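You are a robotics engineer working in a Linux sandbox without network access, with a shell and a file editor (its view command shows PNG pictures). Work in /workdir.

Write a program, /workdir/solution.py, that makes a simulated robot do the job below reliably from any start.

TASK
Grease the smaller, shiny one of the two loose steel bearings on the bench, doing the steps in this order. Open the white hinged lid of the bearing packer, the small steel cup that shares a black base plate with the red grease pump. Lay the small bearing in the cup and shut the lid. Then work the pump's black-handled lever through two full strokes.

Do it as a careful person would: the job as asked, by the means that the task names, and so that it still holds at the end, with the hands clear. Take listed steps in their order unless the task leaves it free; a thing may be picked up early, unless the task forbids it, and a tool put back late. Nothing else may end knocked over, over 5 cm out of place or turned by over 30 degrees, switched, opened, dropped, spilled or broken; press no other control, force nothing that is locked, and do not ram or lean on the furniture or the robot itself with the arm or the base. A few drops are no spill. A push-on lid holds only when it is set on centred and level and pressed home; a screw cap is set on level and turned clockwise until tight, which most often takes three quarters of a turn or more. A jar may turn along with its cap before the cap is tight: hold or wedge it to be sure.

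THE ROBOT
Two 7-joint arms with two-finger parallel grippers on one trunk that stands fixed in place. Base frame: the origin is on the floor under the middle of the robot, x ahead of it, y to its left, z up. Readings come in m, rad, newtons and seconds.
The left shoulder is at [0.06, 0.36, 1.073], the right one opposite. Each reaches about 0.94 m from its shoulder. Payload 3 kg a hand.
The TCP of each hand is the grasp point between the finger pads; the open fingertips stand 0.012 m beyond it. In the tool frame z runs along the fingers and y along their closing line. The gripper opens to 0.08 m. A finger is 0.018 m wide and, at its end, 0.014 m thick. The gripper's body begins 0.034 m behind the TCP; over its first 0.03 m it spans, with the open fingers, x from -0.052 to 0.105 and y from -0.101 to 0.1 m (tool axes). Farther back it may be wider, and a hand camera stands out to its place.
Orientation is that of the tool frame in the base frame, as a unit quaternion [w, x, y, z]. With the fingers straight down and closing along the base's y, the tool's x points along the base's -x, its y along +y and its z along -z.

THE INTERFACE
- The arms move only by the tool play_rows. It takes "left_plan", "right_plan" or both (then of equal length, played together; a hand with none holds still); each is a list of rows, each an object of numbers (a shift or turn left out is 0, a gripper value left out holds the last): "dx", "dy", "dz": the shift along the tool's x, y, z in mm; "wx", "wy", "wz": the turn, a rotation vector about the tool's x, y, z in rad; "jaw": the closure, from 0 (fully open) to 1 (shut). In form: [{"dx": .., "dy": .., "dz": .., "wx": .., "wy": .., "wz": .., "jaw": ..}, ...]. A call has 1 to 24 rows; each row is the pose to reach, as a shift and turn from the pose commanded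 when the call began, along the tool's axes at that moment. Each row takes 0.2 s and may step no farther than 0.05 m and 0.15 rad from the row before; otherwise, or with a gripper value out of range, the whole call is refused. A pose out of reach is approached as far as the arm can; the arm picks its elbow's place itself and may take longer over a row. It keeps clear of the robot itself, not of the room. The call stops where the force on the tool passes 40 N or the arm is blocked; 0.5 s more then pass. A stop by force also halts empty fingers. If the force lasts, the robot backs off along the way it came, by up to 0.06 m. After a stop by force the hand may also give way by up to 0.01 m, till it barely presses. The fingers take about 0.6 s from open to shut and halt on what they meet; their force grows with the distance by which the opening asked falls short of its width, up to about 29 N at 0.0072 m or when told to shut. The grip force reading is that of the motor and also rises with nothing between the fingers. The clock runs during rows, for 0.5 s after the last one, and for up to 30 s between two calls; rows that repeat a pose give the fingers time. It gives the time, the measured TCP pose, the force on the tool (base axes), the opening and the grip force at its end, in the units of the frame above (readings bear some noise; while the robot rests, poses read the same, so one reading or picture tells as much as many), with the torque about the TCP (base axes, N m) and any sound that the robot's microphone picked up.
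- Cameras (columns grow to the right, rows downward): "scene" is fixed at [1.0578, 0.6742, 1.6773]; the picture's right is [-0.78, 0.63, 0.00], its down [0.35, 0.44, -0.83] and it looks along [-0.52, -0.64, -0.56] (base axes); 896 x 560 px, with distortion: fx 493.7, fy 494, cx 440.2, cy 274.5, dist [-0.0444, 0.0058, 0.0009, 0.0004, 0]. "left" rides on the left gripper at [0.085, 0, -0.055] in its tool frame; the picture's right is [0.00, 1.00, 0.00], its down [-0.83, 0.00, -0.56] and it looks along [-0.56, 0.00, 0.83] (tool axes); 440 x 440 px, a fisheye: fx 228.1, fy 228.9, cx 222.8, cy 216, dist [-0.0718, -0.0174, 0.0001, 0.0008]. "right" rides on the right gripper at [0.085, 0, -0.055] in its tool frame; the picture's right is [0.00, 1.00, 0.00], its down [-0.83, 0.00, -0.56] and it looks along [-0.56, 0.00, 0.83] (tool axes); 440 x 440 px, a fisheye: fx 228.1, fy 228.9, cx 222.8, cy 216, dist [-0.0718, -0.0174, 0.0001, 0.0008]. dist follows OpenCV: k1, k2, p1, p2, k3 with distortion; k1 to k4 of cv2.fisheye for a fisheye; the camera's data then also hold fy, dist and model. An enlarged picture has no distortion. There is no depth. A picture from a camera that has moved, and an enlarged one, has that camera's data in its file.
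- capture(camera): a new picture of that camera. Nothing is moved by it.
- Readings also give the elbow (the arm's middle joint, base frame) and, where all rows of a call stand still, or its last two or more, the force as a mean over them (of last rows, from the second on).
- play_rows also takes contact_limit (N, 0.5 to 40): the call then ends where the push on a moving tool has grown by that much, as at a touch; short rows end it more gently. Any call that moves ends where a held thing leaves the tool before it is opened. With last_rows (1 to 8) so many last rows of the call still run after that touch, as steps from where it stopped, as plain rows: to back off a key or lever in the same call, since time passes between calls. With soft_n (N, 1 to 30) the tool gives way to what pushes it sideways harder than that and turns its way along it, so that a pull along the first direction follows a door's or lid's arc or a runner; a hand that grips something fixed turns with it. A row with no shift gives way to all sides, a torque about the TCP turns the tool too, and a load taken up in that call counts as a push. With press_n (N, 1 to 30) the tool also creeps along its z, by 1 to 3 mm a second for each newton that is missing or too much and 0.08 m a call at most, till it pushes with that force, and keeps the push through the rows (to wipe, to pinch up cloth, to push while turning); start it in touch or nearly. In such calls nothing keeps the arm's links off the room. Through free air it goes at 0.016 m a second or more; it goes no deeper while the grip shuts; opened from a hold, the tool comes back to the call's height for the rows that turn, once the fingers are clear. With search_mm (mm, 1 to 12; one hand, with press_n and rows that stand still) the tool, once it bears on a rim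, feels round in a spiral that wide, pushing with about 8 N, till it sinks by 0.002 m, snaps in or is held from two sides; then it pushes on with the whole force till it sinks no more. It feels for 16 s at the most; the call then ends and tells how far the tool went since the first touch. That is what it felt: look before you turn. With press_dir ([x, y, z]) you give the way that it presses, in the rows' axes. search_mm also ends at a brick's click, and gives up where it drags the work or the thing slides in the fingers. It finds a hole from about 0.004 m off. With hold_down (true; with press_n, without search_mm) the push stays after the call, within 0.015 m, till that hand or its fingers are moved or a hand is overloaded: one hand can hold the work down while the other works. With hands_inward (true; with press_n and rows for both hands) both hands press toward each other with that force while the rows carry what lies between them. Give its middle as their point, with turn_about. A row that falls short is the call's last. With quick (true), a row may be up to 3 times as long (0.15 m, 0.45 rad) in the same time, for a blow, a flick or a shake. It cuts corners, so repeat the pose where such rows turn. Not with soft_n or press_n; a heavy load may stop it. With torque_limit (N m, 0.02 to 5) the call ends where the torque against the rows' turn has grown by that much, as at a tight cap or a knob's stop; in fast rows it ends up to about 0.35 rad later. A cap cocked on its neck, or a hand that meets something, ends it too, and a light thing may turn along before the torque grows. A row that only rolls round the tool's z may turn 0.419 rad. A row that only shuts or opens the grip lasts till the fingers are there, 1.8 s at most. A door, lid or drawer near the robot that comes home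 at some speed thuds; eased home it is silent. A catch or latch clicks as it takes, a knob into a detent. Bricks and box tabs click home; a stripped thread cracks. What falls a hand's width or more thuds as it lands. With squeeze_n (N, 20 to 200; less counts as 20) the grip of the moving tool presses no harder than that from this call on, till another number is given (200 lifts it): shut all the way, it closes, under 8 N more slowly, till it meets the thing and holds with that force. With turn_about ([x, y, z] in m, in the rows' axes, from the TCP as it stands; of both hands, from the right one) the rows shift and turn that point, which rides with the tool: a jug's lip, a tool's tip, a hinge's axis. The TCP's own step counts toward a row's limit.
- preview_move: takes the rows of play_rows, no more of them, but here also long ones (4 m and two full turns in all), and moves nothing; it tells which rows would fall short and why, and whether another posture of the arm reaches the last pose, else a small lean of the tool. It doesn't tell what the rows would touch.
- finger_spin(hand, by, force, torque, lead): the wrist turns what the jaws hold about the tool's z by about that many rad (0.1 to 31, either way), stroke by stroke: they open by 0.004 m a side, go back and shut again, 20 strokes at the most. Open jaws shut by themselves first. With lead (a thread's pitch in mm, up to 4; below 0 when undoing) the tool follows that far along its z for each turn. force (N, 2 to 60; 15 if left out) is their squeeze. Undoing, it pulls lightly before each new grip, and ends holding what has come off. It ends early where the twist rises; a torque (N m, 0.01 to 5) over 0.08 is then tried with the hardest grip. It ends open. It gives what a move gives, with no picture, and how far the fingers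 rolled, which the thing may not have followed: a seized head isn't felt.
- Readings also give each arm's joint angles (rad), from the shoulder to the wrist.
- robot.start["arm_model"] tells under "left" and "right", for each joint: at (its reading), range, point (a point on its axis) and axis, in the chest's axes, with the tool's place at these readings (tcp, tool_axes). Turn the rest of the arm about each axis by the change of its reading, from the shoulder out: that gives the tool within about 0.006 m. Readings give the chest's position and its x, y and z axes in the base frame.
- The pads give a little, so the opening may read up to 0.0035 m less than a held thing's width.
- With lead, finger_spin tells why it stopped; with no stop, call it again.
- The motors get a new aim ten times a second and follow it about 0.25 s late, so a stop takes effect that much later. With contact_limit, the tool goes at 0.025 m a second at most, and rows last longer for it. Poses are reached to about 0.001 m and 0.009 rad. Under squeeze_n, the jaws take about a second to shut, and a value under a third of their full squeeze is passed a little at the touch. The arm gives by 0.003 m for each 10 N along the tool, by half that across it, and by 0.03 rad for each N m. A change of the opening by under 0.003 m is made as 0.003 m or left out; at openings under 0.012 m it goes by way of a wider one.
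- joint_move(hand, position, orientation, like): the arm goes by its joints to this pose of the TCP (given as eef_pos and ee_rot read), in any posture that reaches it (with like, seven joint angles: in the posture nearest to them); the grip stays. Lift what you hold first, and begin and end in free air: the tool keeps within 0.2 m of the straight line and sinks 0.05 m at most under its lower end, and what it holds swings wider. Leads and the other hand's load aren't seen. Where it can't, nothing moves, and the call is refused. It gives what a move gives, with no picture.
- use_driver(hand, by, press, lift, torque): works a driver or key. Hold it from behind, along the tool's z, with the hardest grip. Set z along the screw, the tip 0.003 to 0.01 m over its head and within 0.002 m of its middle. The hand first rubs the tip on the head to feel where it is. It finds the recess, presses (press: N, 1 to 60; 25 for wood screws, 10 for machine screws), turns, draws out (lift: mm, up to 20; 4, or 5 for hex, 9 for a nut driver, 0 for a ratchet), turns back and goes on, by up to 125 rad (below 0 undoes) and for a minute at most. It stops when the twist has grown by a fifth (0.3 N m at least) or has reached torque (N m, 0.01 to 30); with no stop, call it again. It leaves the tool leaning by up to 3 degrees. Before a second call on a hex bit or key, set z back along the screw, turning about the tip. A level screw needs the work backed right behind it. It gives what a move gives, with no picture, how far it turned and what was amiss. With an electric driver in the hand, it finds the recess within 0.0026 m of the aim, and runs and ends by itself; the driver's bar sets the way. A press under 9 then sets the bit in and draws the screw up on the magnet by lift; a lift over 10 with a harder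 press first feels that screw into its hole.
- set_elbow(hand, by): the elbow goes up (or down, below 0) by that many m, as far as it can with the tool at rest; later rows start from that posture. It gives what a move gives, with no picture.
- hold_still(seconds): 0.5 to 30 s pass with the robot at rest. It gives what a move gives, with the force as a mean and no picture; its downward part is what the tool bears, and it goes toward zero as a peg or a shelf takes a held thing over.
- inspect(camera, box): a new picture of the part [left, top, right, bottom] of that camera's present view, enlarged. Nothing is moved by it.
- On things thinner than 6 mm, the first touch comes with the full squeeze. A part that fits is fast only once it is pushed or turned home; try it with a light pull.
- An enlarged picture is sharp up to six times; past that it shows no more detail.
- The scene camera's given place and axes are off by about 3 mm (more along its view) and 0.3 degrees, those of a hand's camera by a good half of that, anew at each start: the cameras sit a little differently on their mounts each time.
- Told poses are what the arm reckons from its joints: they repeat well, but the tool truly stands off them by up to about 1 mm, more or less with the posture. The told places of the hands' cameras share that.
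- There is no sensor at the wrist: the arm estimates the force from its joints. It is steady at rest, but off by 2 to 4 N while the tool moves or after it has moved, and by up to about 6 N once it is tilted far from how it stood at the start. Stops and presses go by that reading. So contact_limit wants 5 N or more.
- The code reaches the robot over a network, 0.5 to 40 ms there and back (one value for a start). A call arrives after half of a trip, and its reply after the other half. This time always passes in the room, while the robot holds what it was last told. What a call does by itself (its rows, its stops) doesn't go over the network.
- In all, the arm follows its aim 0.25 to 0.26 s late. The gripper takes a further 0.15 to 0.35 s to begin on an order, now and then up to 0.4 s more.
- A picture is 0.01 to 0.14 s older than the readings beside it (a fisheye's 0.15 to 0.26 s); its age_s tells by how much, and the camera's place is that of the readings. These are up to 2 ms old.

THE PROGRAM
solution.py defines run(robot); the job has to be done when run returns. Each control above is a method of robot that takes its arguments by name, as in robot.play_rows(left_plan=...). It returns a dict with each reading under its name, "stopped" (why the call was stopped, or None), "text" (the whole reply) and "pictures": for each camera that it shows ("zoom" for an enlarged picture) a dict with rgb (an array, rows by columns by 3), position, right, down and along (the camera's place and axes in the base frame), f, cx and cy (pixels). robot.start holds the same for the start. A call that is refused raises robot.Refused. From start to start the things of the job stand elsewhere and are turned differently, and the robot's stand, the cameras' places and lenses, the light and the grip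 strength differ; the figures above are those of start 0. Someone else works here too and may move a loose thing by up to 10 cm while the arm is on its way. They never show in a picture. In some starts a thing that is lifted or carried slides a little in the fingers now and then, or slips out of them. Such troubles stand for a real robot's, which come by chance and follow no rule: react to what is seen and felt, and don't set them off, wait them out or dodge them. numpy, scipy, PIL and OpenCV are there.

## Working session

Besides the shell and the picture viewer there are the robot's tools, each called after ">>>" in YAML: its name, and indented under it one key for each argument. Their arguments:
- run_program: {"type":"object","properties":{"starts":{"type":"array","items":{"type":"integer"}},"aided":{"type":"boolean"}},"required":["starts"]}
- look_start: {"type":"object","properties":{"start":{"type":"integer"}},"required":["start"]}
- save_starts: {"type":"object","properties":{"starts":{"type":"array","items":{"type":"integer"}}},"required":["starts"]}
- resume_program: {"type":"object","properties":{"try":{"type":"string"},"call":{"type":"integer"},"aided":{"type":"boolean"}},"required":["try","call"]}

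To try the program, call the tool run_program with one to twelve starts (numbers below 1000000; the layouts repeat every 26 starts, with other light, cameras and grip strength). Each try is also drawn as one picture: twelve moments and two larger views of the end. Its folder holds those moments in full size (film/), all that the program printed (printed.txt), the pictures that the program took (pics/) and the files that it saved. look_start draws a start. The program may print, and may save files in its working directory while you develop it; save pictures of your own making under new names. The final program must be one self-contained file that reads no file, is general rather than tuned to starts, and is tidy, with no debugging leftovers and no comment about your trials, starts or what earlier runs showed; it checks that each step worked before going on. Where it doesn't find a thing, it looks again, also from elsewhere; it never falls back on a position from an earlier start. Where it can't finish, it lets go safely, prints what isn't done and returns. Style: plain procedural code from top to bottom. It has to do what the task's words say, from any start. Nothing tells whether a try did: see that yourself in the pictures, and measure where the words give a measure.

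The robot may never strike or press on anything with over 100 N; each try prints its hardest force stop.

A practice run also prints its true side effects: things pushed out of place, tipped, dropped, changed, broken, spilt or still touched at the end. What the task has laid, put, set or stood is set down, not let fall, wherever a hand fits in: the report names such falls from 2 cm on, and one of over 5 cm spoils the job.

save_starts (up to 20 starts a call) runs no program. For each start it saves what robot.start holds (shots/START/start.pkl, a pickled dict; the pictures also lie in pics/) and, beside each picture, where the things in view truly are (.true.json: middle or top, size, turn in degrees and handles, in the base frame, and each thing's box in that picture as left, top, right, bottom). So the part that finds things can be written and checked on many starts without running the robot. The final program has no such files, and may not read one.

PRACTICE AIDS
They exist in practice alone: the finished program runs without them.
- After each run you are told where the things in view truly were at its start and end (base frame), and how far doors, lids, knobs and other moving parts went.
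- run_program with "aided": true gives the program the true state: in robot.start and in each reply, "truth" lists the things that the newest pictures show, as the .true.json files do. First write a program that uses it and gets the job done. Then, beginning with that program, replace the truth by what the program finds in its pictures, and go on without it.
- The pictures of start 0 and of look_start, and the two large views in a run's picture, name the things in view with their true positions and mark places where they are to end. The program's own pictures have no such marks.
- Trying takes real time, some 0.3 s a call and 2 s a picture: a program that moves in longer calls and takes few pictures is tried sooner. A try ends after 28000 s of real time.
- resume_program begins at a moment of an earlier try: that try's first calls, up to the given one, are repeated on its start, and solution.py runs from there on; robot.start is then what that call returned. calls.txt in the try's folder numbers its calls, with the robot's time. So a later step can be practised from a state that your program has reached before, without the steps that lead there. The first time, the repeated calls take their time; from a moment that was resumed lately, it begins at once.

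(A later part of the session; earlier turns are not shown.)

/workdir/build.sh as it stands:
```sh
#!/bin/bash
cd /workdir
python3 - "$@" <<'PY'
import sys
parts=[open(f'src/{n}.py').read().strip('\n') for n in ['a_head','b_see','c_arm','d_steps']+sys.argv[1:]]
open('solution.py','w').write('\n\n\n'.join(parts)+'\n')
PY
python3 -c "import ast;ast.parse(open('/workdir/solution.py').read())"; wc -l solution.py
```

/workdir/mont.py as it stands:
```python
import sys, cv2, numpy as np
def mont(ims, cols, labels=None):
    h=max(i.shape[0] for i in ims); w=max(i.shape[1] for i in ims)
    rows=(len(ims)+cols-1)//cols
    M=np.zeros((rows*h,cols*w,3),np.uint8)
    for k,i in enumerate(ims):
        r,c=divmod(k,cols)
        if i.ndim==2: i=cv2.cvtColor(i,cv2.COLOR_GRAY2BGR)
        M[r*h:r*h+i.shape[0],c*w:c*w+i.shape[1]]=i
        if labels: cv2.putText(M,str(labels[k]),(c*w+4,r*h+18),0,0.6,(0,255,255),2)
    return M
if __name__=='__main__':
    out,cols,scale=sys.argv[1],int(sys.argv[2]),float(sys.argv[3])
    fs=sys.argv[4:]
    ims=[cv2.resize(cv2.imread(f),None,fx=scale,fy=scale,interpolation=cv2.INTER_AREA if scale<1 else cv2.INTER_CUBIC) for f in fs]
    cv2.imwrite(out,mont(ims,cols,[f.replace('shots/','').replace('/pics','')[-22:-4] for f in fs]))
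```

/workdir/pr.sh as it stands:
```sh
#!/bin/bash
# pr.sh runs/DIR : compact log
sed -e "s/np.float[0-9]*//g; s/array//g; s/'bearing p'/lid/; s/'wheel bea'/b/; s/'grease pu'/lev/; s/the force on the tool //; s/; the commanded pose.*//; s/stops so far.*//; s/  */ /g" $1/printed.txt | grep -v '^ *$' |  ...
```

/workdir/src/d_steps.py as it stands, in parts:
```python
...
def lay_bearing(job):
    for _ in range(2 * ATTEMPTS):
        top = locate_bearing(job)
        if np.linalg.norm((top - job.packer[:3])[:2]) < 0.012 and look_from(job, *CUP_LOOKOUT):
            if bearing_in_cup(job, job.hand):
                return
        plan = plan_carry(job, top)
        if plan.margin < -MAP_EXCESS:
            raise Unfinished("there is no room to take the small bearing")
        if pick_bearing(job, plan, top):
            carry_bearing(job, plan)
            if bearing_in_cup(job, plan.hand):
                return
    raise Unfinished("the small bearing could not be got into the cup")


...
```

>>> run_program:
  starts: [104,105,108,109,110,114,115,116,118,120,125,127]

```text
start 104: the program ran to its end; ended at 173 s after 110 calls; force stops 0; side effects: none; picture: runs/024_start104/film.png
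truly, at the start (base frame, m): bearing packer lid middle [0.797, 0.12, 0.974], turned to -0.0 degrees (shut 0.0, open 105.0); wheel bearing middle [0.836, 0.232, 0.907], turned 126.0 degrees; packer cup top [0.8, 0.12, 0.95], turned -90.0 degrees; grease pump lever middle [0.703, -0.01, 1.172], turned to -0.0 degrees (shut 0.0, open 30.0); fuel bottle cap middle [0.74, -0.29, 1.089], turned -90.0 degrees
truly, at the end (base frame, m): bearing packer lid middle [0.797, 0.12, 0.974], turned to -0.0 degrees (shut 0.0, open 105.0); packer cup top [0.8, 0.12, 0.95], turned -90.0 degrees; grease pump lever middle [0.703, -0.01, 1.172], turned to -0.0 degrees (shut 0.0, open 30.0); fuel bottle cap middle [0.74, -0.29, 1.089], turned -90.0 degrees
truly, parts that move: bearing packer lid turns from 0 (shut) to 105 (open) degrees: -0 at the start, -0 to 105 on the way, -0 at the end; grease pump lever turns from 0 (shut) to 30 (open) degrees: -0 at the start, -0 to 30 on the way, -0 at the end; bearing heater switch turns from 0 (shut) to 50 (open) degrees: -0 at the start, -0 to -0 on the way, -0 at the end; plug drawer slides from 0 (shut) to 312 (open) mm: 0 at the start, 0 to 0 on the way, 0 at the end; spray bottle trigger turns from 0 (shut) to 20 (open) degrees: -0 at the start, -0 to -0 on the way, -0 at the end; tire pump handle slides from 0 (shut) to 150 (open) mm: -0 at the start, -0 to -0 on the way, -0 at the end; exhaust fan switch turns from 0 (shut) to 50 (open) degrees: -0 at the start, -0 to -0 on the way, -0 at the end
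The bearing is greased.

start 105: the program ran to its end; ended at 164 s after 108 calls; force stops 0; side effects: none; picture: runs/024_start105/film.png
truly, at the start (base frame, m): bearing packer lid middle [0.747, 0.02, 0.974], turned to -0.0 degrees (shut 0.0, open 105.0); wheel bearing middle [0.768, 0.117, 0.907], turned -18.0 degrees; packer cup top [0.75, 0.02, 0.95], turned -90.0 degrees; grease pump lever middle [0.653, -0.11, 1.172], turned to -0.0 degrees (shut 0.0, open 30.0)
truly, at the end (base frame, m): bearing packer lid middle [0.747, 0.02, 0.974], turned to -0.0 degrees (shut 0.0, open 105.0); packer cup top [0.75, 0.02, 0.95], turned -90.0 degrees; grease pump lever middle [0.653, -0.11, 1.172], turned to -0.0 degrees (shut 0.0, open 30.0)
truly, parts that move: bearing packer lid turns from 0 (shut) to 105 (open) degrees: -0 at the start, -0 to 105 on the way, -0 at the end; grease pump lever turns from 0 (shut) to 30 (open) degrees: -0 at the start, -0 to 30 on the way, -0 at the end; bearing heater switch turns from 0 (shut) to 50 (open) degrees: -0 at the start, -0 to -0 on the way, -0 at the end; plug drawer slides from 0 (shut) to 312 (open) mm: 0 at the start, 0 to 0 on the way, 0 at the end; tire pump handle slides from 0 (shut) to 150 (open) mm: -0 at the start, -0 to -0 on the way, -0 at the end; exhaust fan switch turns from 0 (shut) to 50 (open) degrees: -0 at the start, -0 to -0 on the way, -0 at the end
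The bearing is greased.

start 108: the program ran to its end; ended at 163 s after 108 calls; force stops 0; side effects: none; picture: runs/024_start108/film.png
truly, at the start (base frame, m): bearing packer lid middle [0.747, 0.07, 0.974], turned to -0.0 degrees (shut 0.0, open 105.0); wheel bearing middle [0.851, 0.325, 0.907], turned 85.0 degrees; packer cup top [0.75, 0.07, 0.95], turned -90.0 degrees; grease pump lever middle [0.653, -0.06, 1.172], turned to -0.0 degrees (shut 0.0, open 30.0)
truly, at the end (base frame, m): bearing packer lid middle [0.747, 0.07, 0.974], turned to -0.0 degrees (shut 0.0, open 105.0); packer cup top [0.75, 0.07, 0.95], turned -90.0 degrees; grease pump lever middle [0.653, -0.06, 1.172], turned to -0.0 degrees (shut 0.0, open 30.0)
truly, parts that move: bearing packer lid turns from 0 (shut) to 105 (open) degrees: -0 at the start, -0 to 105 on the way, -0 at the end; grease pump lever turns from 0 (shut) to 30 (open) degrees: -0 at the start, -0 to 30 on the way, -0 at the end; bearing heater switch turns from 0 (shut) to 50 (open) degrees: -0 at the start, -0 to -0 on the way, -0 at the end; plug drawer slides from 0 (shut) to 312 (open) mm: 0 at the start, 0 to 0 on the way, 0 at the end; spray bottle trigger turns from 0 (shut) to 20 (open) degrees: -0 at the start, -0 to -0 on the way, -0 at the end; tire pump handle slides from 0 (shut) to 150 (open) mm: -0 at the start, -0 to -0 on the way, -0 at the end; exhaust fan switch turns from 0 (shut) to 50 (open) degrees: -0 at the start, -0 to -0 on the way, -0 at the end
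The bearing is greased.

start 109: the program ran to its end; ended at 173 s after 116 calls; force stops 1, the hardest at 40 N; side effects: none; picture: runs/024_start109/film.png
truly, at the start (base frame, m): bearing packer lid middle [0.847, 0.12, 0.974], turned to -0.0 degrees (shut 0.0, open 105.0); wheel bearing middle [0.678, 0.093, 0.907], turned 61.0 degrees; packer cup top [0.85, 0.12, 0.95], turned -90.0 degrees; grease pump lever middle [0.753, -0.01, 1.172], turned to -0.0 degrees (shut 0.0, open 30.0)
truly, at the end (base frame, m): bearing packer lid middle [0.847, 0.12, 0.974], turned to -0.0 degrees (shut 0.0, open 105.0); packer cup top [0.85, 0.12, 0.95], turned -90.0 degrees; grease pump lever middle [0.753, -0.01, 1.172], turned to -0.0 degrees (shut 0.0, open 30.0)
truly, parts that move: bearing packer lid turns from 0 (shut) to 105 (open) degrees: -0 at the start, -0 to 105 on the way, -0 at the end; grease pump lever turns from 0 (shut) to 30 (open) degrees: -0 at the start, -0 to 30 on the way, -0 at the end; bearing heater switch turns from 0 (shut) to 50 (open) degrees: -0 at the start, -0 to -0 on the way, -0 at the end; plug drawer slides from 0 (shut) to 312 (open) mm: 0 at the start, 0 to 0 on the way, 0 at the end; spray bottle trigger turns from 0 (shut) to 20 (open) degrees: -0 at the start, -0 to -0 on the way, -0 at the end; tire pump handle slides from 0 (shut) to 150 (open) mm: -0 at the start, -0 to -0 on the way, -0 at the end
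The bearing is greased.

start 110: the program ran to its end; ended at 173 s after 110 calls; force stops 0; side effects: none; picture: runs/024_start110/film.png
truly, at the start (base frame, m): bearing packer lid middle [0.797, 0.12, 0.974], turned to -0.0 degrees (shut 0.0, open 105.0); wheel bearing middle [0.814, 0.328, 0.907], turned 51.0 degrees; packer cup top [0.8, 0.12, 0.95], turned -90.0 degrees; grease pump lever middle [0.703, -0.01, 1.172], turned to -0.0 degrees (shut 0.0, open 30.0)
truly, at the end (base frame, m): bearing packer lid middle [0.797, 0.12, 0.974], turned to -0.0 degrees (shut 0.0, open 105.0); packer cup top [0.8, 0.12, 0.95], turned -90.0 degrees; grease pump lever middle [0.703, -0.01, 1.172], turned to -0.0 degrees (shut 0.0, open 30.0)
truly, parts that move: bearing packer lid turns from 0 (shut) to 105 (open) degrees: -0 at the start, -0 to 105 on the way, -0 at the end; grease pump lever turns from 0 (shut) to 30 (open) degrees: -0 at the start, -0 to 30 on the way, -0 at the end; bearing heater switch turns from 0 (shut) to 50 (open) degrees: -0 at the start, -0 to -0 on the way, -0 at the end; plug drawer slides from 0 (shut) to 312 (open) mm: 0 at the start, 0 to 0 on the way, 0 at the end; spray bottle trigger turns from 0 (shut) to 20 (open) degrees: -0 at the start, -0 to -0 on the way, -0 at the end; tire pump handle slides from 0 (shut) to 150 (open) mm: -0 at the start, -0 to -0 on the way, -0 at the end; exhaust fan switch turns from 0 (shut) to 50 (open) degrees: -0 at the start, -0 to -0 on the way, -0 at the end
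The bearing is greased.

start 114: the program ran to its end; ended at 167 s after 105 calls; force stops 0; side effects: none; picture: runs/024_start114/film.png
truly, at the start (base frame, m): bearing packer lid middle [0.847, 0.07, 0.974], turned to -0.0 degrees (shut 0.0, open 105.0); wheel bearing middle [0.892, 0.198, 0.907], turned 125.0 degrees; packer cup top [0.85, 0.07, 0.95], turned -90.0 degrees; grease pump lever middle [0.753, -0.06, 1.172], turned to -0.0 degrees (shut 0.0, open 30.0)
truly, at the end (base frame, m): bearing packer lid middle [0.847, 0.07, 0.974], turned to -0.0 degrees (shut 0.0, open 105.0); packer cup top [0.85, 0.07, 0.95], turned -90.0 degrees; grease pump lever middle [0.753, -0.06, 1.172], turned to -0.0 degrees (shut 0.0, open 30.0)
truly, parts that move: bearing packer lid turns from 0 (shut) to 105 (open) degrees: -0 at the start, -0 to 105 on the way, -0 at the end; grease pump lever turns from 0 (shut) to 30 (open) degrees: -0 at the start, -0 to 30 on the way, -0 at the end; bearing heater switch turns from 0 (shut) to 50 (open) degrees: -0 at the start, -0 to -0 on the way, -0 at the end; plug drawer slides from 0 (shut) to 312 (open) mm: 0 at the start, 0 to 0 on the way, 0 at the end; spray bottle trigger turns from 0 (shut) to 20 (open) degrees: -0 at the start, -0 to -0 on the way, -0 at the end; tire pump handle slides from 0 (shut) to 150 (open) mm: -0 at the start, -0 to -0 on the way, -0 at the end; exhaust fan switch turns from 0 (shut) to 50 (open) degrees: -0 at the start, -0 to -0 on the way, -0 at the end
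The bearing is greased.

start 115: the program ran to its end; ended at 166 s after 107 calls; force stops 0; side effects: none; picture: runs/024_start115/film.png
truly, at the start (base frame, m): bearing packer lid middle [0.797, 0.07, 0.974], turned to -0.0 degrees (shut 0.0, open 105.0); wheel bearing middle [0.843, 0.206, 0.907], turned 144.0 degrees; packer cup top [0.8, 0.07, 0.95], turned -90.0 degrees; grease pump lever middle [0.703, -0.06, 1.172], turned to -0.0 degrees (shut 0.0, open 30.0)
truly, at the end (base frame, m): bearing packer lid middle [0.797, 0.07, 0.974], turned to -0.0 degrees (shut 0.0, open 105.0); packer cup top [0.8, 0.07, 0.95], turned -90.0 degrees; grease pump lever middle [0.703, -0.06, 1.172], turned to -0.0 degrees (shut 0.0, open 30.0)
truly, parts that move: bearing packer lid turns from 0 (shut) to 105 (open) degrees: -0 at the start, -0 to 105 on the way, -0 at the end; grease pump lever turns from 0 (shut) to 30 (open) degrees: -0 at the start, -0 to 30 on the way, -0 at the end; bearing heater switch turns from 0 (shut) to 50 (open) degrees: -0 at the start, -0 to -0 on the way, -0 at the end; plug drawer slides from 0 (shut) to 312 (open) mm: 0 at the start, 0 to 0 on the way, 0 at the end; spray bottle trigger turns from 0 (shut) to 20 (open) degrees: -0 at the start, -0 to -0 on the way, -0 at the end; tire pump handle slides from 0 (shut) to 150 (open) mm: -0 at the start, -0 to -0 on the way, -0 at the end; exhaust fan switch turns from 0 (shut) to 50 (open) degrees: -0 at the start, -0 to -0 on the way, -0 at the end
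The bearing is greased.

start 116: the program ran to its end; ended at 272 s after 208 calls; force stops 0; side effects: none; picture: runs/024_start116/film.png
truly, at the start (base frame, m): bearing packer lid middle [0.847, 0.02, 0.974], turned to -0.0 degrees (shut 0.0, open 105.0); wheel bearing middle [0.693, 0.211, 0.907], turned -155.0 degrees; packer cup top [0.85, 0.02, 0.95], turned -90.0 degrees; grease pump lever middle [0.753, -0.11, 1.172], turned to -0.0 degrees (shut 0.0, open 30.0)
truly, at the end (base frame, m): bearing packer lid middle [0.847, 0.02, 0.974], turned to -0.0 degrees (shut 0.0, open 105.0); packer cup top [0.85, 0.02, 0.95], turned -90.0 degrees; grease pump lever middle [0.753, -0.11, 1.172], turned to -0.0 degrees (shut 0.0, open 30.0)
truly, parts that move: bearing packer lid turns from 0 (shut) to 105 (open) degrees: -0 at the start, -0 to 105 on the way, -0 at the end; grease pump lever turns from 0 (shut) to 30 (open) degrees: -0 at the start, -0 to 30 on the way, -0 at the end; bearing heater switch turns from 0 (shut) to 50 (open) degrees: -0 at the start, -0 to -0 on the way, -0 at the end; plug drawer slides from 0 (shut) to 312 (open) mm: 0 at the start, 0 to 0 on the way, 0 at the end; spray bottle trigger turns from 0 (shut) to 20 (open) degrees: -0 at the start, -0 to -0 on the way, -0 at the end; tire pump handle slides from 0 (shut) to 150 (open) mm: -0 at the start, -0 to -0 on the way, -0 at the end; exhaust fan switch turns from 0 (shut) to 50 (open) degrees: -0 at the start, -0 to -0 on the way, -0 at the end
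The bearing is greased.

start 118: the program ran to its end; ended at 193 s after 135 calls; force stops 0; side effects: none; picture: runs/024_start118/film.png
truly, at the start (base frame, m): bearing packer lid middle [0.747, 0.12, 0.974], turned to -0.0 degrees (shut 0.0, open 105.0); wheel bearing middle [0.612, 0.238, 0.907], turned 19.0 degrees; packer cup top [0.75, 0.12, 0.95], turned -90.0 degrees; grease pump lever middle [0.653, -0.01, 1.172], turned to -0.0 degrees (shut 0.0, open 30.0)
truly, at the end (base frame, m): bearing packer lid middle [0.747, 0.12, 0.974], turned to -0.0 degrees (shut 0.0, open 105.0); packer cup top [0.75, 0.12, 0.95], turned -90.0 degrees; grease pump lever middle [0.653, -0.01, 1.172], turned to -0.0 degrees (shut 0.0, open 30.0)
truly, parts that move: bearing packer lid turns from 0 (shut) to 105 (open) degrees: -0 at the start, -0 to 105 on the way, -0 at the end; grease pump lever turns from 0 (shut) to 30 (open) degrees: -0 at the start, -0 to 30 on the way, -0 at the end; bearing heater switch turns from 0 (shut) to 50 (open) degrees: -0 at the start, -0 to -0 on the way, -0 at the end; plug drawer slides from 0 (shut) to 312 (open) mm: 0 at the start, 0 to 0 on the way, 0 at the end; spray bottle trigger turns from 0 (shut) to 20 (open) degrees: -0 at the start, -0 to -0 on the way, -0 at the end; tire pump handle slides from 0 (shut) to 150 (open) mm: -0 at the start, -0 to -0 on the way, -0 at the end; exhaust fan switch turns from 0 (shut) to 50 (open) degrees: -0 at the start, -0 to -0 on the way, -0 at the end
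The bearing is greased.

start 120: the program ran to its end; ended at 158 s after 105 calls; force stops 0; side effects: none; picture: runs/024_start120/film.png
truly, at the start (base frame, m): bearing packer lid middle [0.797, 0.07, 0.974], turned to -0.0 degrees (shut 0.0, open 105.0); wheel bearing middle [0.861, 0.188, 0.907], turned -137.0 degrees; packer cup top [0.8, 0.07, 0.95], turned -90.0 degrees; grease pump lever middle [0.703, -0.06, 1.172], turned to -0.0 degrees (shut 0.0, open 30.0)
truly, at the end (base frame, m): bearing packer lid middle [0.797, 0.07, 0.974], turned to -0.0 degrees (shut 0.0, open 105.0); packer cup top [0.8, 0.07, 0.95], turned -90.0 degrees; grease pump lever middle [0.703, -0.06, 1.172], turned to -0.0 degrees (shut 0.0, open 30.0)
truly, parts that move: bearing packer lid turns from 0 (shut) to 105 (open) degrees: -0 at the start, -0 to 105 on the way, -0 at the end; grease pump lever turns from 0 (shut) to 30 (open) degrees: -0 at the start, -0 to 30 on the way, -0 at the end; bearing heater switch turns from 0 (shut) to 50 (open) degrees: -0 at the start, -0 to -0 on the way, -0 at the end; plug drawer slides from 0 (shut) to 312 (open) mm: 0 at the start, 0 to 0 on the way, 0 at the end; spray bottle trigger turns from 0 (shut) to 20 (open) degrees: -0 at the start, -0 to -0 on the way, -0 at the end; tire pump handle slides from 0 (shut) to 150 (open) mm: -0 at the start, -0 to -0 on the way, -0 at the end; exhaust fan switch turns from 0 (shut) to 50 (open) degrees: -0 at the start, -0 to -0 on the way, -0 at the end
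The bearing is greased.

start 125: the program ran to its end; ended at 161 s after 106 calls; force stops 0; side effects: none; picture: runs/024_start125/film.png
truly, at the start (base frame, m): bearing packer lid middle [0.847, 0.02, 0.974], turned to -0.0 degrees (shut 0.0, open 105.0); wheel bearing middle [0.741, -0.039, 0.907], turned 12.0 degrees; packer cup top [0.85, 0.02, 0.95], turned -90.0 degrees; grease pump lever middle [0.753, -0.11, 1.172], turned to -0.0 degrees (shut 0.0, open 30.0)
truly, at the end (base frame, m): bearing packer lid middle [0.847, 0.02, 0.974], turned to -0.0 degrees (shut 0.0, open 105.0); wheel bearing middle [0.851, 0.02, 0.957], turned 12.0 degrees; packer cup top [0.85, 0.02, 0.95], turned -90.0 degrees; grease pump lever middle [0.753, -0.11, 1.172], turned to -0.0 degrees (shut 0.0, open 30.0)
truly, parts that move: bearing packer lid turns from 0 (shut) to 105 (open) degrees: -0 at the start, -0 to 105 on the way, -0 at the end; grease pump lever turns from 0 (shut) to 30 (open) degrees: -0 at the start, -0 to 30 on the way, -0 at the end; plug drawer slides from 0 (shut) to 312 (open) mm: 0 at the start, 0 to 0 on the way, 0 at the end; bearing heater switch turns from 0 (shut) to 50 (open) degrees: -0 at the start, -0 to -0 on the way, -0 at the end; spray bottle trigger turns from 0 (shut) to 20 (open) degrees: -0 at the start, -0 to -0 on the way, -0 at the end; tire pump handle slides from 0 (shut) to 150 (open) mm: -0 at the start, -0 to -0 on the way, -0 at the end; filter drawer slides from 0 (shut) to 312 (open) mm: 0 at the start, 0 to 0 on the way, 0 at the end; exhaust fan switch turns from 0 (shut) to 50 (open) degrees: -0 at the start, -0 to -0 on the way, -0 at the end
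The bearing is greased.

start 127: the program ran to its end; ended at 166 s after 111 calls; force stops 0; side effects: none; picture: runs/024_start127/film.png
truly, at the start (base frame, m): bearing packer lid middle [0.684, -0.514, 0.974], turned to -0.0 degrees (shut 0.0, open 105.0); wheel bearing middle [0.771, -0.377, 0.907], turned -171.0 degrees; packer cup top [0.686, -0.516, 0.95], turned -135.0 degrees; grease pump lever middle [0.526, -0.54, 1.172], turned to -0.0 degrees (shut 0.0, open 30.0)
truly, at the end (base frame, m): bearing packer lid middle [0.684, -0.514, 0.974], turned to -0.0 degrees (shut 0.0, open 105.0); wheel bearing middle [0.687, -0.516, 0.957], turned 145.0 degrees; packer cup top [0.686, -0.516, 0.95], turned -135.0 degrees; grease pump lever middle [0.526, -0.54, 1.172], turned to -0.0 degrees (shut 0.0, open 30.0)
truly, parts that move: bearing packer lid turns from 0 (shut) to 105 (open) degrees: -0 at the start, -0 to 105 on the way, -0 at the end; grease pump lever turns from 0 (shut) to 30 (open) degrees: -0 at the start, -0 to 30 on the way, -0 at the end; bearing heater switch turns from 0 (shut) to 50 (open) degrees: -0 at the start, -0 to -0 on the way, -0 at the end; plug drawer slides from 0 (shut) to 312 (open) mm: 0 at the start, 0 to 0 on the way, 0 at the end; spray bottle trigger turns from 0 (shut) to 20 (open) degrees: -0 at the start, -0 to -0 on the way, -0 at the end; tire pump handle slides from 0 (shut) to 150 (open) mm: -0 at the start, -0 to -0 on the way, -0 at the end; exhaust fan switch turns from 0 (shut) to 50 (open) degrees: -0 at the start, -0 to -0 on the way, -0 at the end
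The bearing is greased.
```

```bash
cd /workdir && cut -c1-150 runs/024_start116/calls.txt | sed -n '25,185p' | grep -v hold_still; ls runs/024_start116/pics/*.png | xargs -n1 basename | tr '\n' ' '
```

```text
25 37.1 s play_rows
26 39.1 s play_rows
27 40.8 s play_rows
29 41.8 s capture
31 43.0 s capture
33 44.1 s capture
35 45.1 s capture
36 46.8 s play_rows
37 49.2 s joint_move
39 50.2 s capture
40 53.2 s play_rows
41 54.7 s joint_move
43 55.7 s capture
44 58.9 s play_rows
46 60.0 s capture
47 61.9 s play_rows
48 63.5 s play_rows
49 64.8 s play_rows
50 66.7 s play_rows
52 67.7 s capture
54 68.8 s capture
56 69.8 s capture
58 70.9 s capture
59 73.1 s play_rows
60 74.6 s joint_move
62 75.6 s capture
63 78.3 s play_rows
64 79.8 s joint_move
66 80.8 s capture
67 84.0 s play_rows
69 85.0 s capture
70 87.0 s play_rows
71 88.8 s play_rows
72 90.2 s play_rows
73 92.1 s play_rows
75 93.1 s capture
77 94.2 s capture
79 95.2 s capture
81 96.3 s capture
82 98.2 s play_rows
83 99.7 s joint_move
85 100.7 s capture
86 103.4 s play_rows
87 104.9 s joint_move
89 105.9 s capture
90 109.1 s play_rows
92 110.1 s capture
93 112.1 s play_rows
94 113.9 s play_rows
95 116.5 s play_rows
96 118.4 s play_rows
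98 119.4 s capture
100 120.5 s capture
102 121.6 s capture
104 122.6 s capture
105 124.8 s play_rows
106 126.5 s joint_move
108 127.5 s capture
109 128.4 s play_rows
110 129.7 s joint_move
112 130.7 s capture
113 134.0 s play_rows
114 135.5 s joint_move
116 136.5 s capture
117 139.7 s play_rows
119 140.7 s capture
120 142.7 s play_rows
121 144.9 s play_rows
122 146.2 s play_rows
123 148.2 s play_rows
125 149.2 s capture
127 150.2 s capture
129 151.3 s capture
131 152.3 s capture
132 154.1 s play_rows
133 155.5 s joint_move
135 156.5 s capture
136 159.2 s play_rows
137 160.7 s joint_move
139 161.7 s capture
140 164.9 s play_rows
142 165.9 s capture
143 167.9 s play_rows
144 169.5 s play_rows
145 173.2 s play_rows
147 174.3 s capture
148 175.1 s play_rows
149 178.0 s play_rows
151 179.0 s capture
152 179.8 s play_rows
153 181.6 s play_rows
154 182.7 s play_rows
155 184.0 s play_rows
157 185.0 s capture
158 186.9 s play_rows
159 188.0 s joint_move
160 189.1 s joint_move
161 190.2 s joint_move
162 192.7 s play_rows
163 194.8 s play_rows
164 200.2 s play_rows
165 201.1 s play_rows
166 202.0 s play_rows
167 202.9 s play_rows
168 203.8 s play_rows
169 204.7 s play_rows
170 205.7 s play_rows
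171 206.6 s play_rows
172 208.1 s play_rows
173 209.8 s play_rows
175 210.8 s capture
176 215.8 s joint_move
177 217.0 s joint_move
178 218.1 s play_rows
179 220.2 s joint_move
180 223.7 s play_rows
181 225.2 s play_rows
182 228.9 s play_rows
183 230.2 s play_rows
184 231.6 s play_rows
185 232.9 s play_rows
000_left.png 000_right.png 000_scene.png 006_left.png 010_left.png 015_left.png 035_left.png 038_scene.png 040_left.png 042_right.png 047_left.png 052_left.png 056_left.png 063_left.png 065_scene.png 067_left.png 069_right.png 074_left.png 079_left.png 083_left.png 090_left.png 092_scene.png 094_left.png 096_right.png 101_left.png 106_left.png 109_left.png 117_left.png 119_scene.png 121_left.png 123_right.png 128_left.png 132_left.png 137_left.png 140_left.png 147_left.png 149_scene.png 151_left.png 153_right.png 157_left.png 162_left.png 165_left.png 171_left.png 176_left.png 182_left.png 203_left.png 
```

```bash
cd /workdir && fs=""; for d in runs/024_start*; do fs="$fs $(ls $d/pics/*.png | tail -2 | head -1)"; done; echo $fs; python3 mont.py view/cup024.png 4 0.75 $fs; grep -il "left the tool" runs/024_*/calls.txt; grep -i "stopp" runs/024_*/calls.txt | cut -c1-220
```

```text
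runs/024_start104/pics/072_left.png runs/024_start105/pics/072_left.png runs/024_start108/pics/074_left.png runs/024_start109/pics/084_left.png runs/024_start110/pics/072_left.png runs/024_start114/pics/070_left.png runs/024_start115/pics/072_left.png runs/024_start116/pics/182_left.png runs/024_start118/pics/102_left.png runs/024_start120/pics/072_left.png runs/024_start125/pics/071_left.png runs/024_start127/pics/074_right.png
```

View /workdir/view/cup024.png

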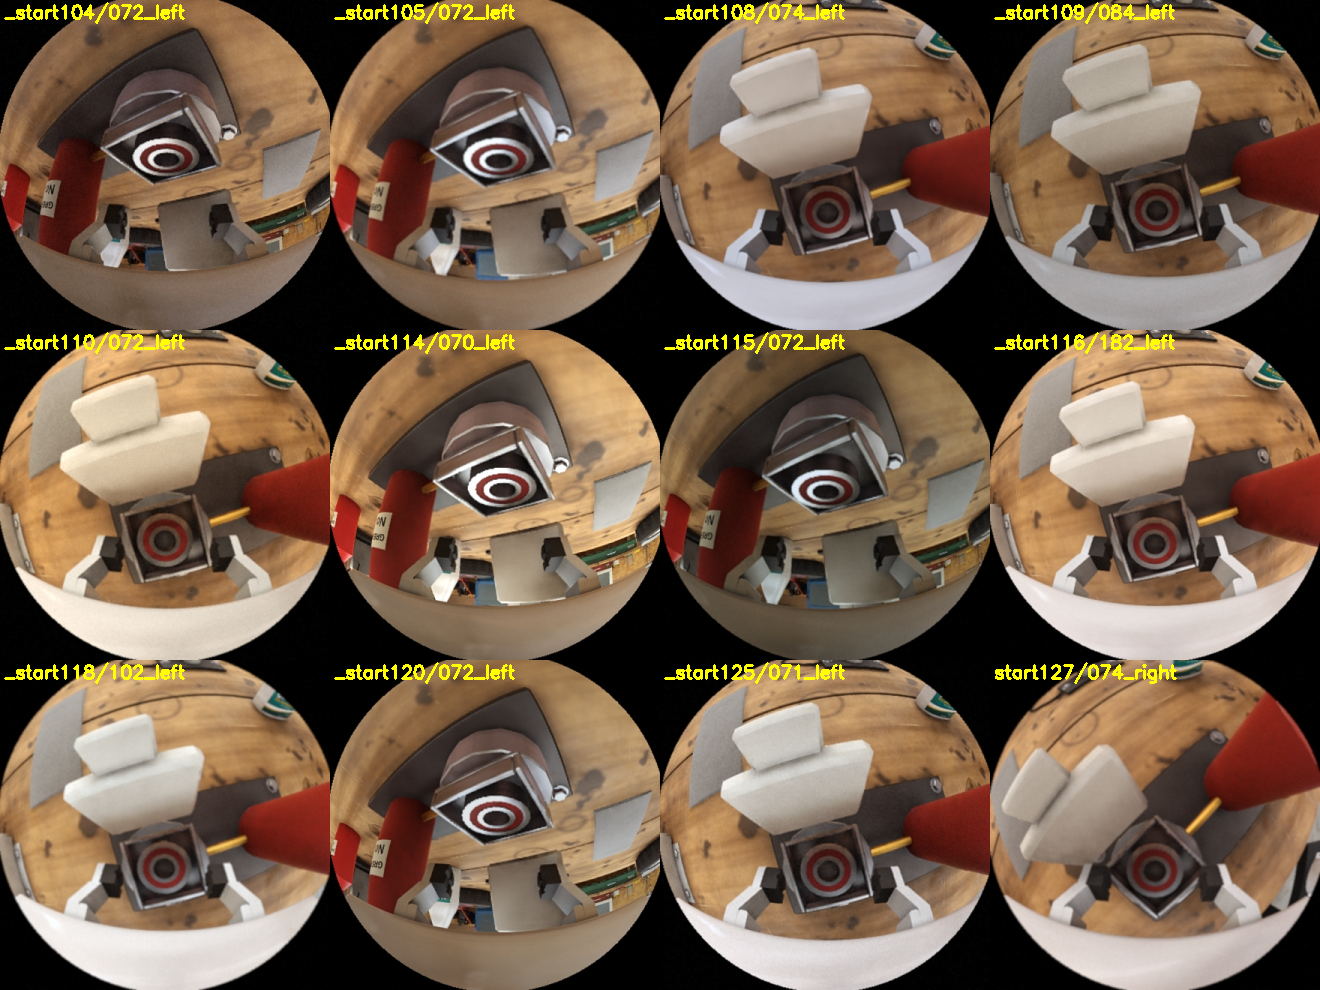

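```bash
cd /workdir && P=runs/024_start116/pics; python3 mont.py view/s116.png 5 0.6 $P/052_left.png $P/056_left.png $P/063_left.png $P/074_left.png $P/083_left.png $P/090_left.png $P/101_left.png $P/109_left.png $P/117_left.png $P/128_left.png $P/132_left.png $P/137_left.png $P/140_left.png $P/147_left.png $P/157_left.png; cut -c1-60 runs/024_start118/calls.txt | sed -n '28,85p' | grep -v hold_still | awk '{printf "%s:%s:%s ", $1,$2,substr($4,1,4)}'
```

```text
29:41.8:capt 31:42.9:capt 33:44.0:capt 34:45.7:play 35:47.7:join 37:48.8:capt 38:49.8:play 39:51.2:join 41:52.2:capt 42:55.3:play 43:57.1:join 45:58.2:capt 46:61.4:play 48:62.5:capt 49:64.5:play 50:66.3:play 51:68.2:play 52:70.2:play 54:71.2:capt 56:72.3:capt 58:73.5:capt 60:74.5:capt 61:76.5:play 62:77.8:join 64:78.9:capt 65:81.8:play 66:83.5:join 68:84.6:capt 69:87.8:play 71:88.8:capt 72:90.8:play 73:92.5:play 74:96.2:play 76:97.3:capt 77:98.1:play 78:101.1:play 80:102.2:capt 81:103.0:play 82:104.7:play 83:105.8:play 84:107.2:play 
```

View /workdir/view/s116.png

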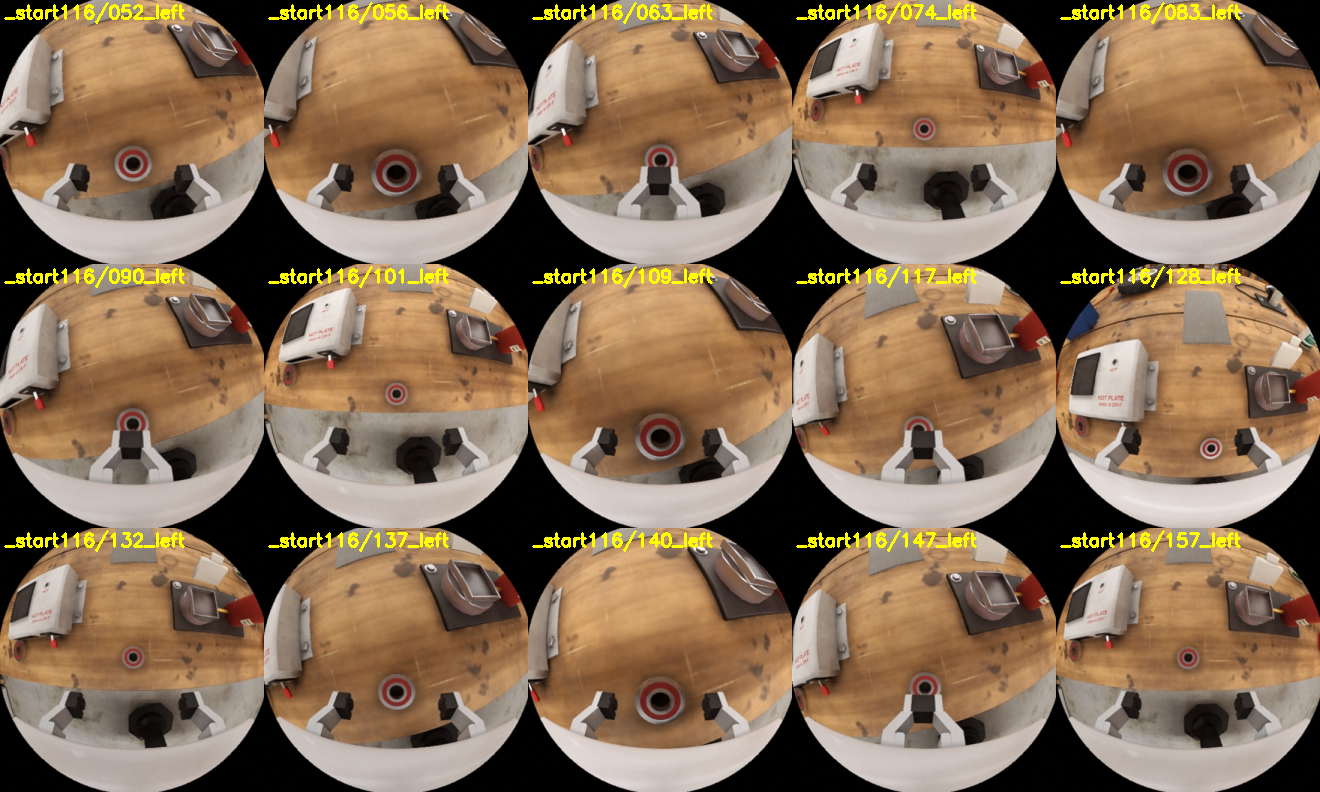

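```bash
cd /workdir && cp solution.py final_v1.py && ./build.sh z_dev
```

```text
1087 solution.py
```

>>> run_program:
  starts: [116,118]
  aided: true

```text
start 116: the program ran to its end; ended at 189 s after 130 calls; force stops 0; side effects: none; picture: runs/025_start116/film.png
truly, at the start (base frame, m): bearing packer lid middle [0.847, 0.02, 0.974], turned to -0.0 degrees (shut 0.0, open 105.0); wheel bearing middle [0.693, 0.211, 0.907], turned -155.0 degrees; packer cup top [0.85, 0.02, 0.95], turned -90.0 degrees; grease pump lever middle [0.753, -0.11, 1.172], turned to -0.0 degrees (shut 0.0, open 30.0)
truly, at the end (base frame, m): bearing packer lid middle [0.847, 0.02, 0.974], turned to -0.0 degrees (shut 0.0, open 105.0); packer cup top [0.85, 0.02, 0.95], turned -90.0 degrees; grease pump lever middle [0.753, -0.11, 1.172], turned to -0.0 degrees (shut 0.0, open 30.0)
truly, parts that move: bearing packer lid turns from 0 (shut) to 105 (open) degrees: -0 at the start, -0 to 105 on the way, -0 at the end; grease pump lever turns from 0 (shut) to 30 (open) degrees: -0 at the start, -0 to 30 on the way, -0 at the end; bearing heater switch turns from 0 (shut) to 50 (open) degrees: -0 at the start, -0 to -0 on the way, -0 at the end; plug drawer slides from 0 (shut) to 312 (open) mm: 0 at the start, 0 to 0 on the way, 0 at the end; spray bottle trigger turns from 0 (shut) to 20 (open) degrees: -0 at the start, -0 to -0 on the way, -0 at the end; tire pump handle slides from 0 (shut) to 150 (open) mm: -0 at the start, -0 to -0 on the way, -0 at the end; exhaust fan switch turns from 0 (shut) to 50 (open) degrees: -0 at the start, -0 to -0 on the way, -0 at the end

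start 118: the program ran to its end; ended at 168 s after 111 calls; force stops 0; side effects: none; picture: runs/025_start118/film.png
truly, at the start (base frame, m): bearing packer lid middle [0.747, 0.12, 0.974], turned to -0.0 degrees (shut 0.0, open 105.0); wheel bearing middle [0.612, 0.238, 0.907], turned 19.0 degrees; packer cup top [0.75, 0.12, 0.95], turned -90.0 degrees; grease pump lever middle [0.653, -0.01, 1.172], turned to -0.0 degrees (shut 0.0, open 30.0)
truly, at the end (base frame, m): bearing packer lid middle [0.747, 0.12, 0.974], turned to -0.0 degrees (shut 0.0, open 105.0); packer cup top [0.75, 0.12, 0.95], turned -90.0 degrees; grease pump lever middle [0.653, -0.01, 1.172], turned to -0.0 degrees (shut 0.0, open 30.0)
truly, parts that move: bearing packer lid turns from 0 (shut) to 105 (open) degrees: -0 at the start, -0 to 105 on the way, -0 at the end; grease pump lever turns from 0 (shut) to 30 (open) degrees: -0 at the start, -0 to 30 on the way, -0 at the end; bearing heater switch turns from 0 (shut) to 50 (open) degrees: -0 at the start, -0 to -0 on the way, -0 at the end; plug drawer slides from 0 (shut) to 312 (open) mm: 0 at the start, 0 to 0 on the way, 0 at the end; spray bottle trigger turns from 0 (shut) to 20 (open) degrees: -0 at the start, -0 to -0 on the way, -0 at the end; tire pump handle slides from 0 (shut) to 150 (open) mm: -0 at the start, -0 to -0 on the way, -0 at the end; exhaust fan switch turns from 0 (shut) to 50 (open) degrees: -0 at the start, -0 to -0 on the way, -0 at the end
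```

```bash
cd /workdir && for s in 116 118; do ./pr.sh runs/025_start$s | sed -n '/plan_carry/,/bearing_in_cup.*True/p' | grep -E "play|pick_b|bearing_in|capture left" | cut -c1-170; echo; done
```

```text
 #40 t=55.1 play l n=1 p=[-0.1842 0.1889 0.2134] F=[1.0, 0.5, 1.4] w=0.072 g=0.1 
 #43 capture left {lid: 105.0, b: ([0.693, 0.211, 0.907], 0), lev: -0.0}
 #44 t=60.9 play l n=13 p=[-0.1587 0.1911 0.043 ] F=[0.3, 0.9, 1.6] w=0.072 g=0.0 
 #46 capture left {lid: 105.0, b: ([0.689, 0.139, 0.907], 0), lev: -0.0}
 #47 t=63.0 play l n=3 p=[-0.1573 0.1918 0.093 ] F=[0.7, -0.1, 1.8] w=0.072 g=0.0 
pick_bearing [0.2s]: False
 #51 capture left {lid: 105.0, b: ([0.689, 0.139, 0.907], 0), lev: -0.0}
 #54 t=67.7 play l n=1 p=[-0.1574 0.1916 0.0926] F=[0.3, -0.2, 2.0] w=0.08 g=0.0 
 #57 capture left {lid: 105.0, b: ([0.689, 0.139, 0.907], 0), lev: -0.0}
 #58 t=74.0 play l n=1 p=[-0.1888 0.1187 0.2139] F=[0.9, 1.6, 0.2] w=0.072 g=0.1 
 #61 capture left {lid: 105.0, b: ([0.689, 0.139, 0.907], 0), lev: -0.0}
 #62 t=79.7 play l n=13 p=[-0.162 0.1189 0.0428] F=[0.4, 1.0, 1.5] w=0.072 g=0.2 
 #64 capture left {lid: 105.0, b: ([0.689, 0.139, 0.907], 0), lev: -0.0}
 #65 t=82.8 play l n=7 p=[-0.1626 0.1181 0.0182] F=[1.0, 0.7, 1.1] w=0.072 g=0.1 
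 #66 t=84.4 play l n=1 p=[-0.1626 0.1181 0.0182] F=[0.9, 0.6, 1.1] w=0.0469 g=33.8 
pick_bearing [0.3s]: True
 #67 t=88.1 play l n=16 p=[-0.0005 -0.0002 0.1135] F=[0.4, 0.7, -0.3] w=0.0469 g=34.0 
 #69 capture left {lid: 105.0, b: ([0.851, 0.02, 1.003], 0), lev: -0.0}
 #70 t=89.9 play l n=1 p=[-0.0003 -0.0001 0.1137] F=[0.1, 0.4, 0.1] w=0.0469 g=33.4 
 #71 t=92.8 play l n=12 p=[ 0.0005 -0.0002 0.0902] F=[0.3, 0.8, -1.1] w=0.0469 g=33.7 
 #73 capture left {lid: 105.0, b: ([0.852, 0.019, 0.98], 0), lev: -0.0}
 #74 t=94.7 play l n=1 p=[-0.0003 -0. 0.0915] F=[-0.2, 1.6, -0.7] w=0.0469 g=34.1 
 #75 t=96.4 play l n=6 p=[ 0.0002 -0.0002 0.0807] F=[1.3, 0.2, 0.4] w=0.0469 g=33.8 
 #76 t=97.5 play l n=1 p=[ 0.0001 -0.0003 0.0808] F=[0.4, 0.7, 1.0] w=0.0558 g=0.1 
 #77 t=98.8 play l n=4 p=[0.0003 0.0002 0.1136] F=[0.7, 1.9, -0.5] w=0.0558 g=0.1 
 #79 capture left {lid: 105.0, b: ([0.851, 0.018, 0.957], 0), lev: -0.0}
bearing_in_cup [0.1s]: True

 #42 t=56.8 play l n=1 p=[-0.1646 0.1195 0.214 ] F=[-3.2, -1.2, 1.8] w=0.0718 g=0.0 
 #45 capture left {lid: 105.0, b: ([0.612, 0.238, 0.907], 0), lev: -0.0}
 #46 t=62.9 play l n=13 p=[-0.1389 0.1187 0.0427] F=[-2.1, -5.0, 2.0] w=0.0718 g=0.1 
 #48 capture left {lid: 105.0, b: ([0.612, 0.238, 0.907], 0), lev: -0.0}
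 #49 t=66.0 play l n=7 p=[-0.1393 0.1181 0.0183] F=[-1.8, -3.4, 2.7] w=0.0718 g=0.1 
 #50 t=68.0 play l n=1 p=[-0.1394 0.1182 0.0183] F=[-1.8, -3.5, 2.5] w=0.0468 g=21.0 
pick_bearing [0.2s]: True
 #51 t=71.7 play l n=16 p=[-0.0003 0.0003 0.1141] F=[-4.2, -2.4, 1.1] w=0.046 g=20.2 
 #53 capture left {lid: 105.0, b: ([0.751, 0.121, 1.002], 0), lev: -0.0}
 #54 t=73.6 play l n=1 p=[ 0.0016 -0.0006 0.1138] F=[-3.2, -3.5, -0.1] w=0.046 g=19.5 
 #55 t=76.6 play l n=12 p=[ 0.0013 -0.0012 0.0913] F=[-2.0, -2.9, 2.9] w=0.046 g=19.9 
 #57 capture left {lid: 105.0, b: ([0.753, 0.119, 0.975], 0), lev: -0.0}
 #58 t=78.5 play l n=1 p=[0.0009 0.0003 0.0914] F=[-1.5, -2.3, 2.4] w=0.046 g=19.7 
 #59 t=80.2 play l n=6 p=[0.0011 0.0001 0.0812] F=[-0.9, -2.9, 2.0] w=0.046 g=18.9 
 #60 t=81.3 play l n=1 p=[0.0007 0.0001 0.0804] F=[-2.3, -3.2, 2.5] w=0.0562 g=0.0 
 #61 t=82.7 play l n=4 p=[-0.0001 0.0008 0.1139] F=[-1.7, -4.5, 3.2] w=0.0562 g=0.1 
 #63 capture left {lid: 105.0, b: ([0.753, 0.121, 0.957], 0), lev: -0.0}
bearing_in_cup [0.1s]: True
```

```bash
cd /workdir && sed -i 's/range(2 \* ATTEMPTS)/range(3 * ATTEMPTS)/' src/d_steps.py && ./build.sh && diff solution.py final_v1.py; cp solution.py final_v2.py
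```

```text
1025 solution.py
920c920
<     for _ in range(3 * ATTEMPTS):
---
>     for _ in range(2 * ATTEMPTS):
```

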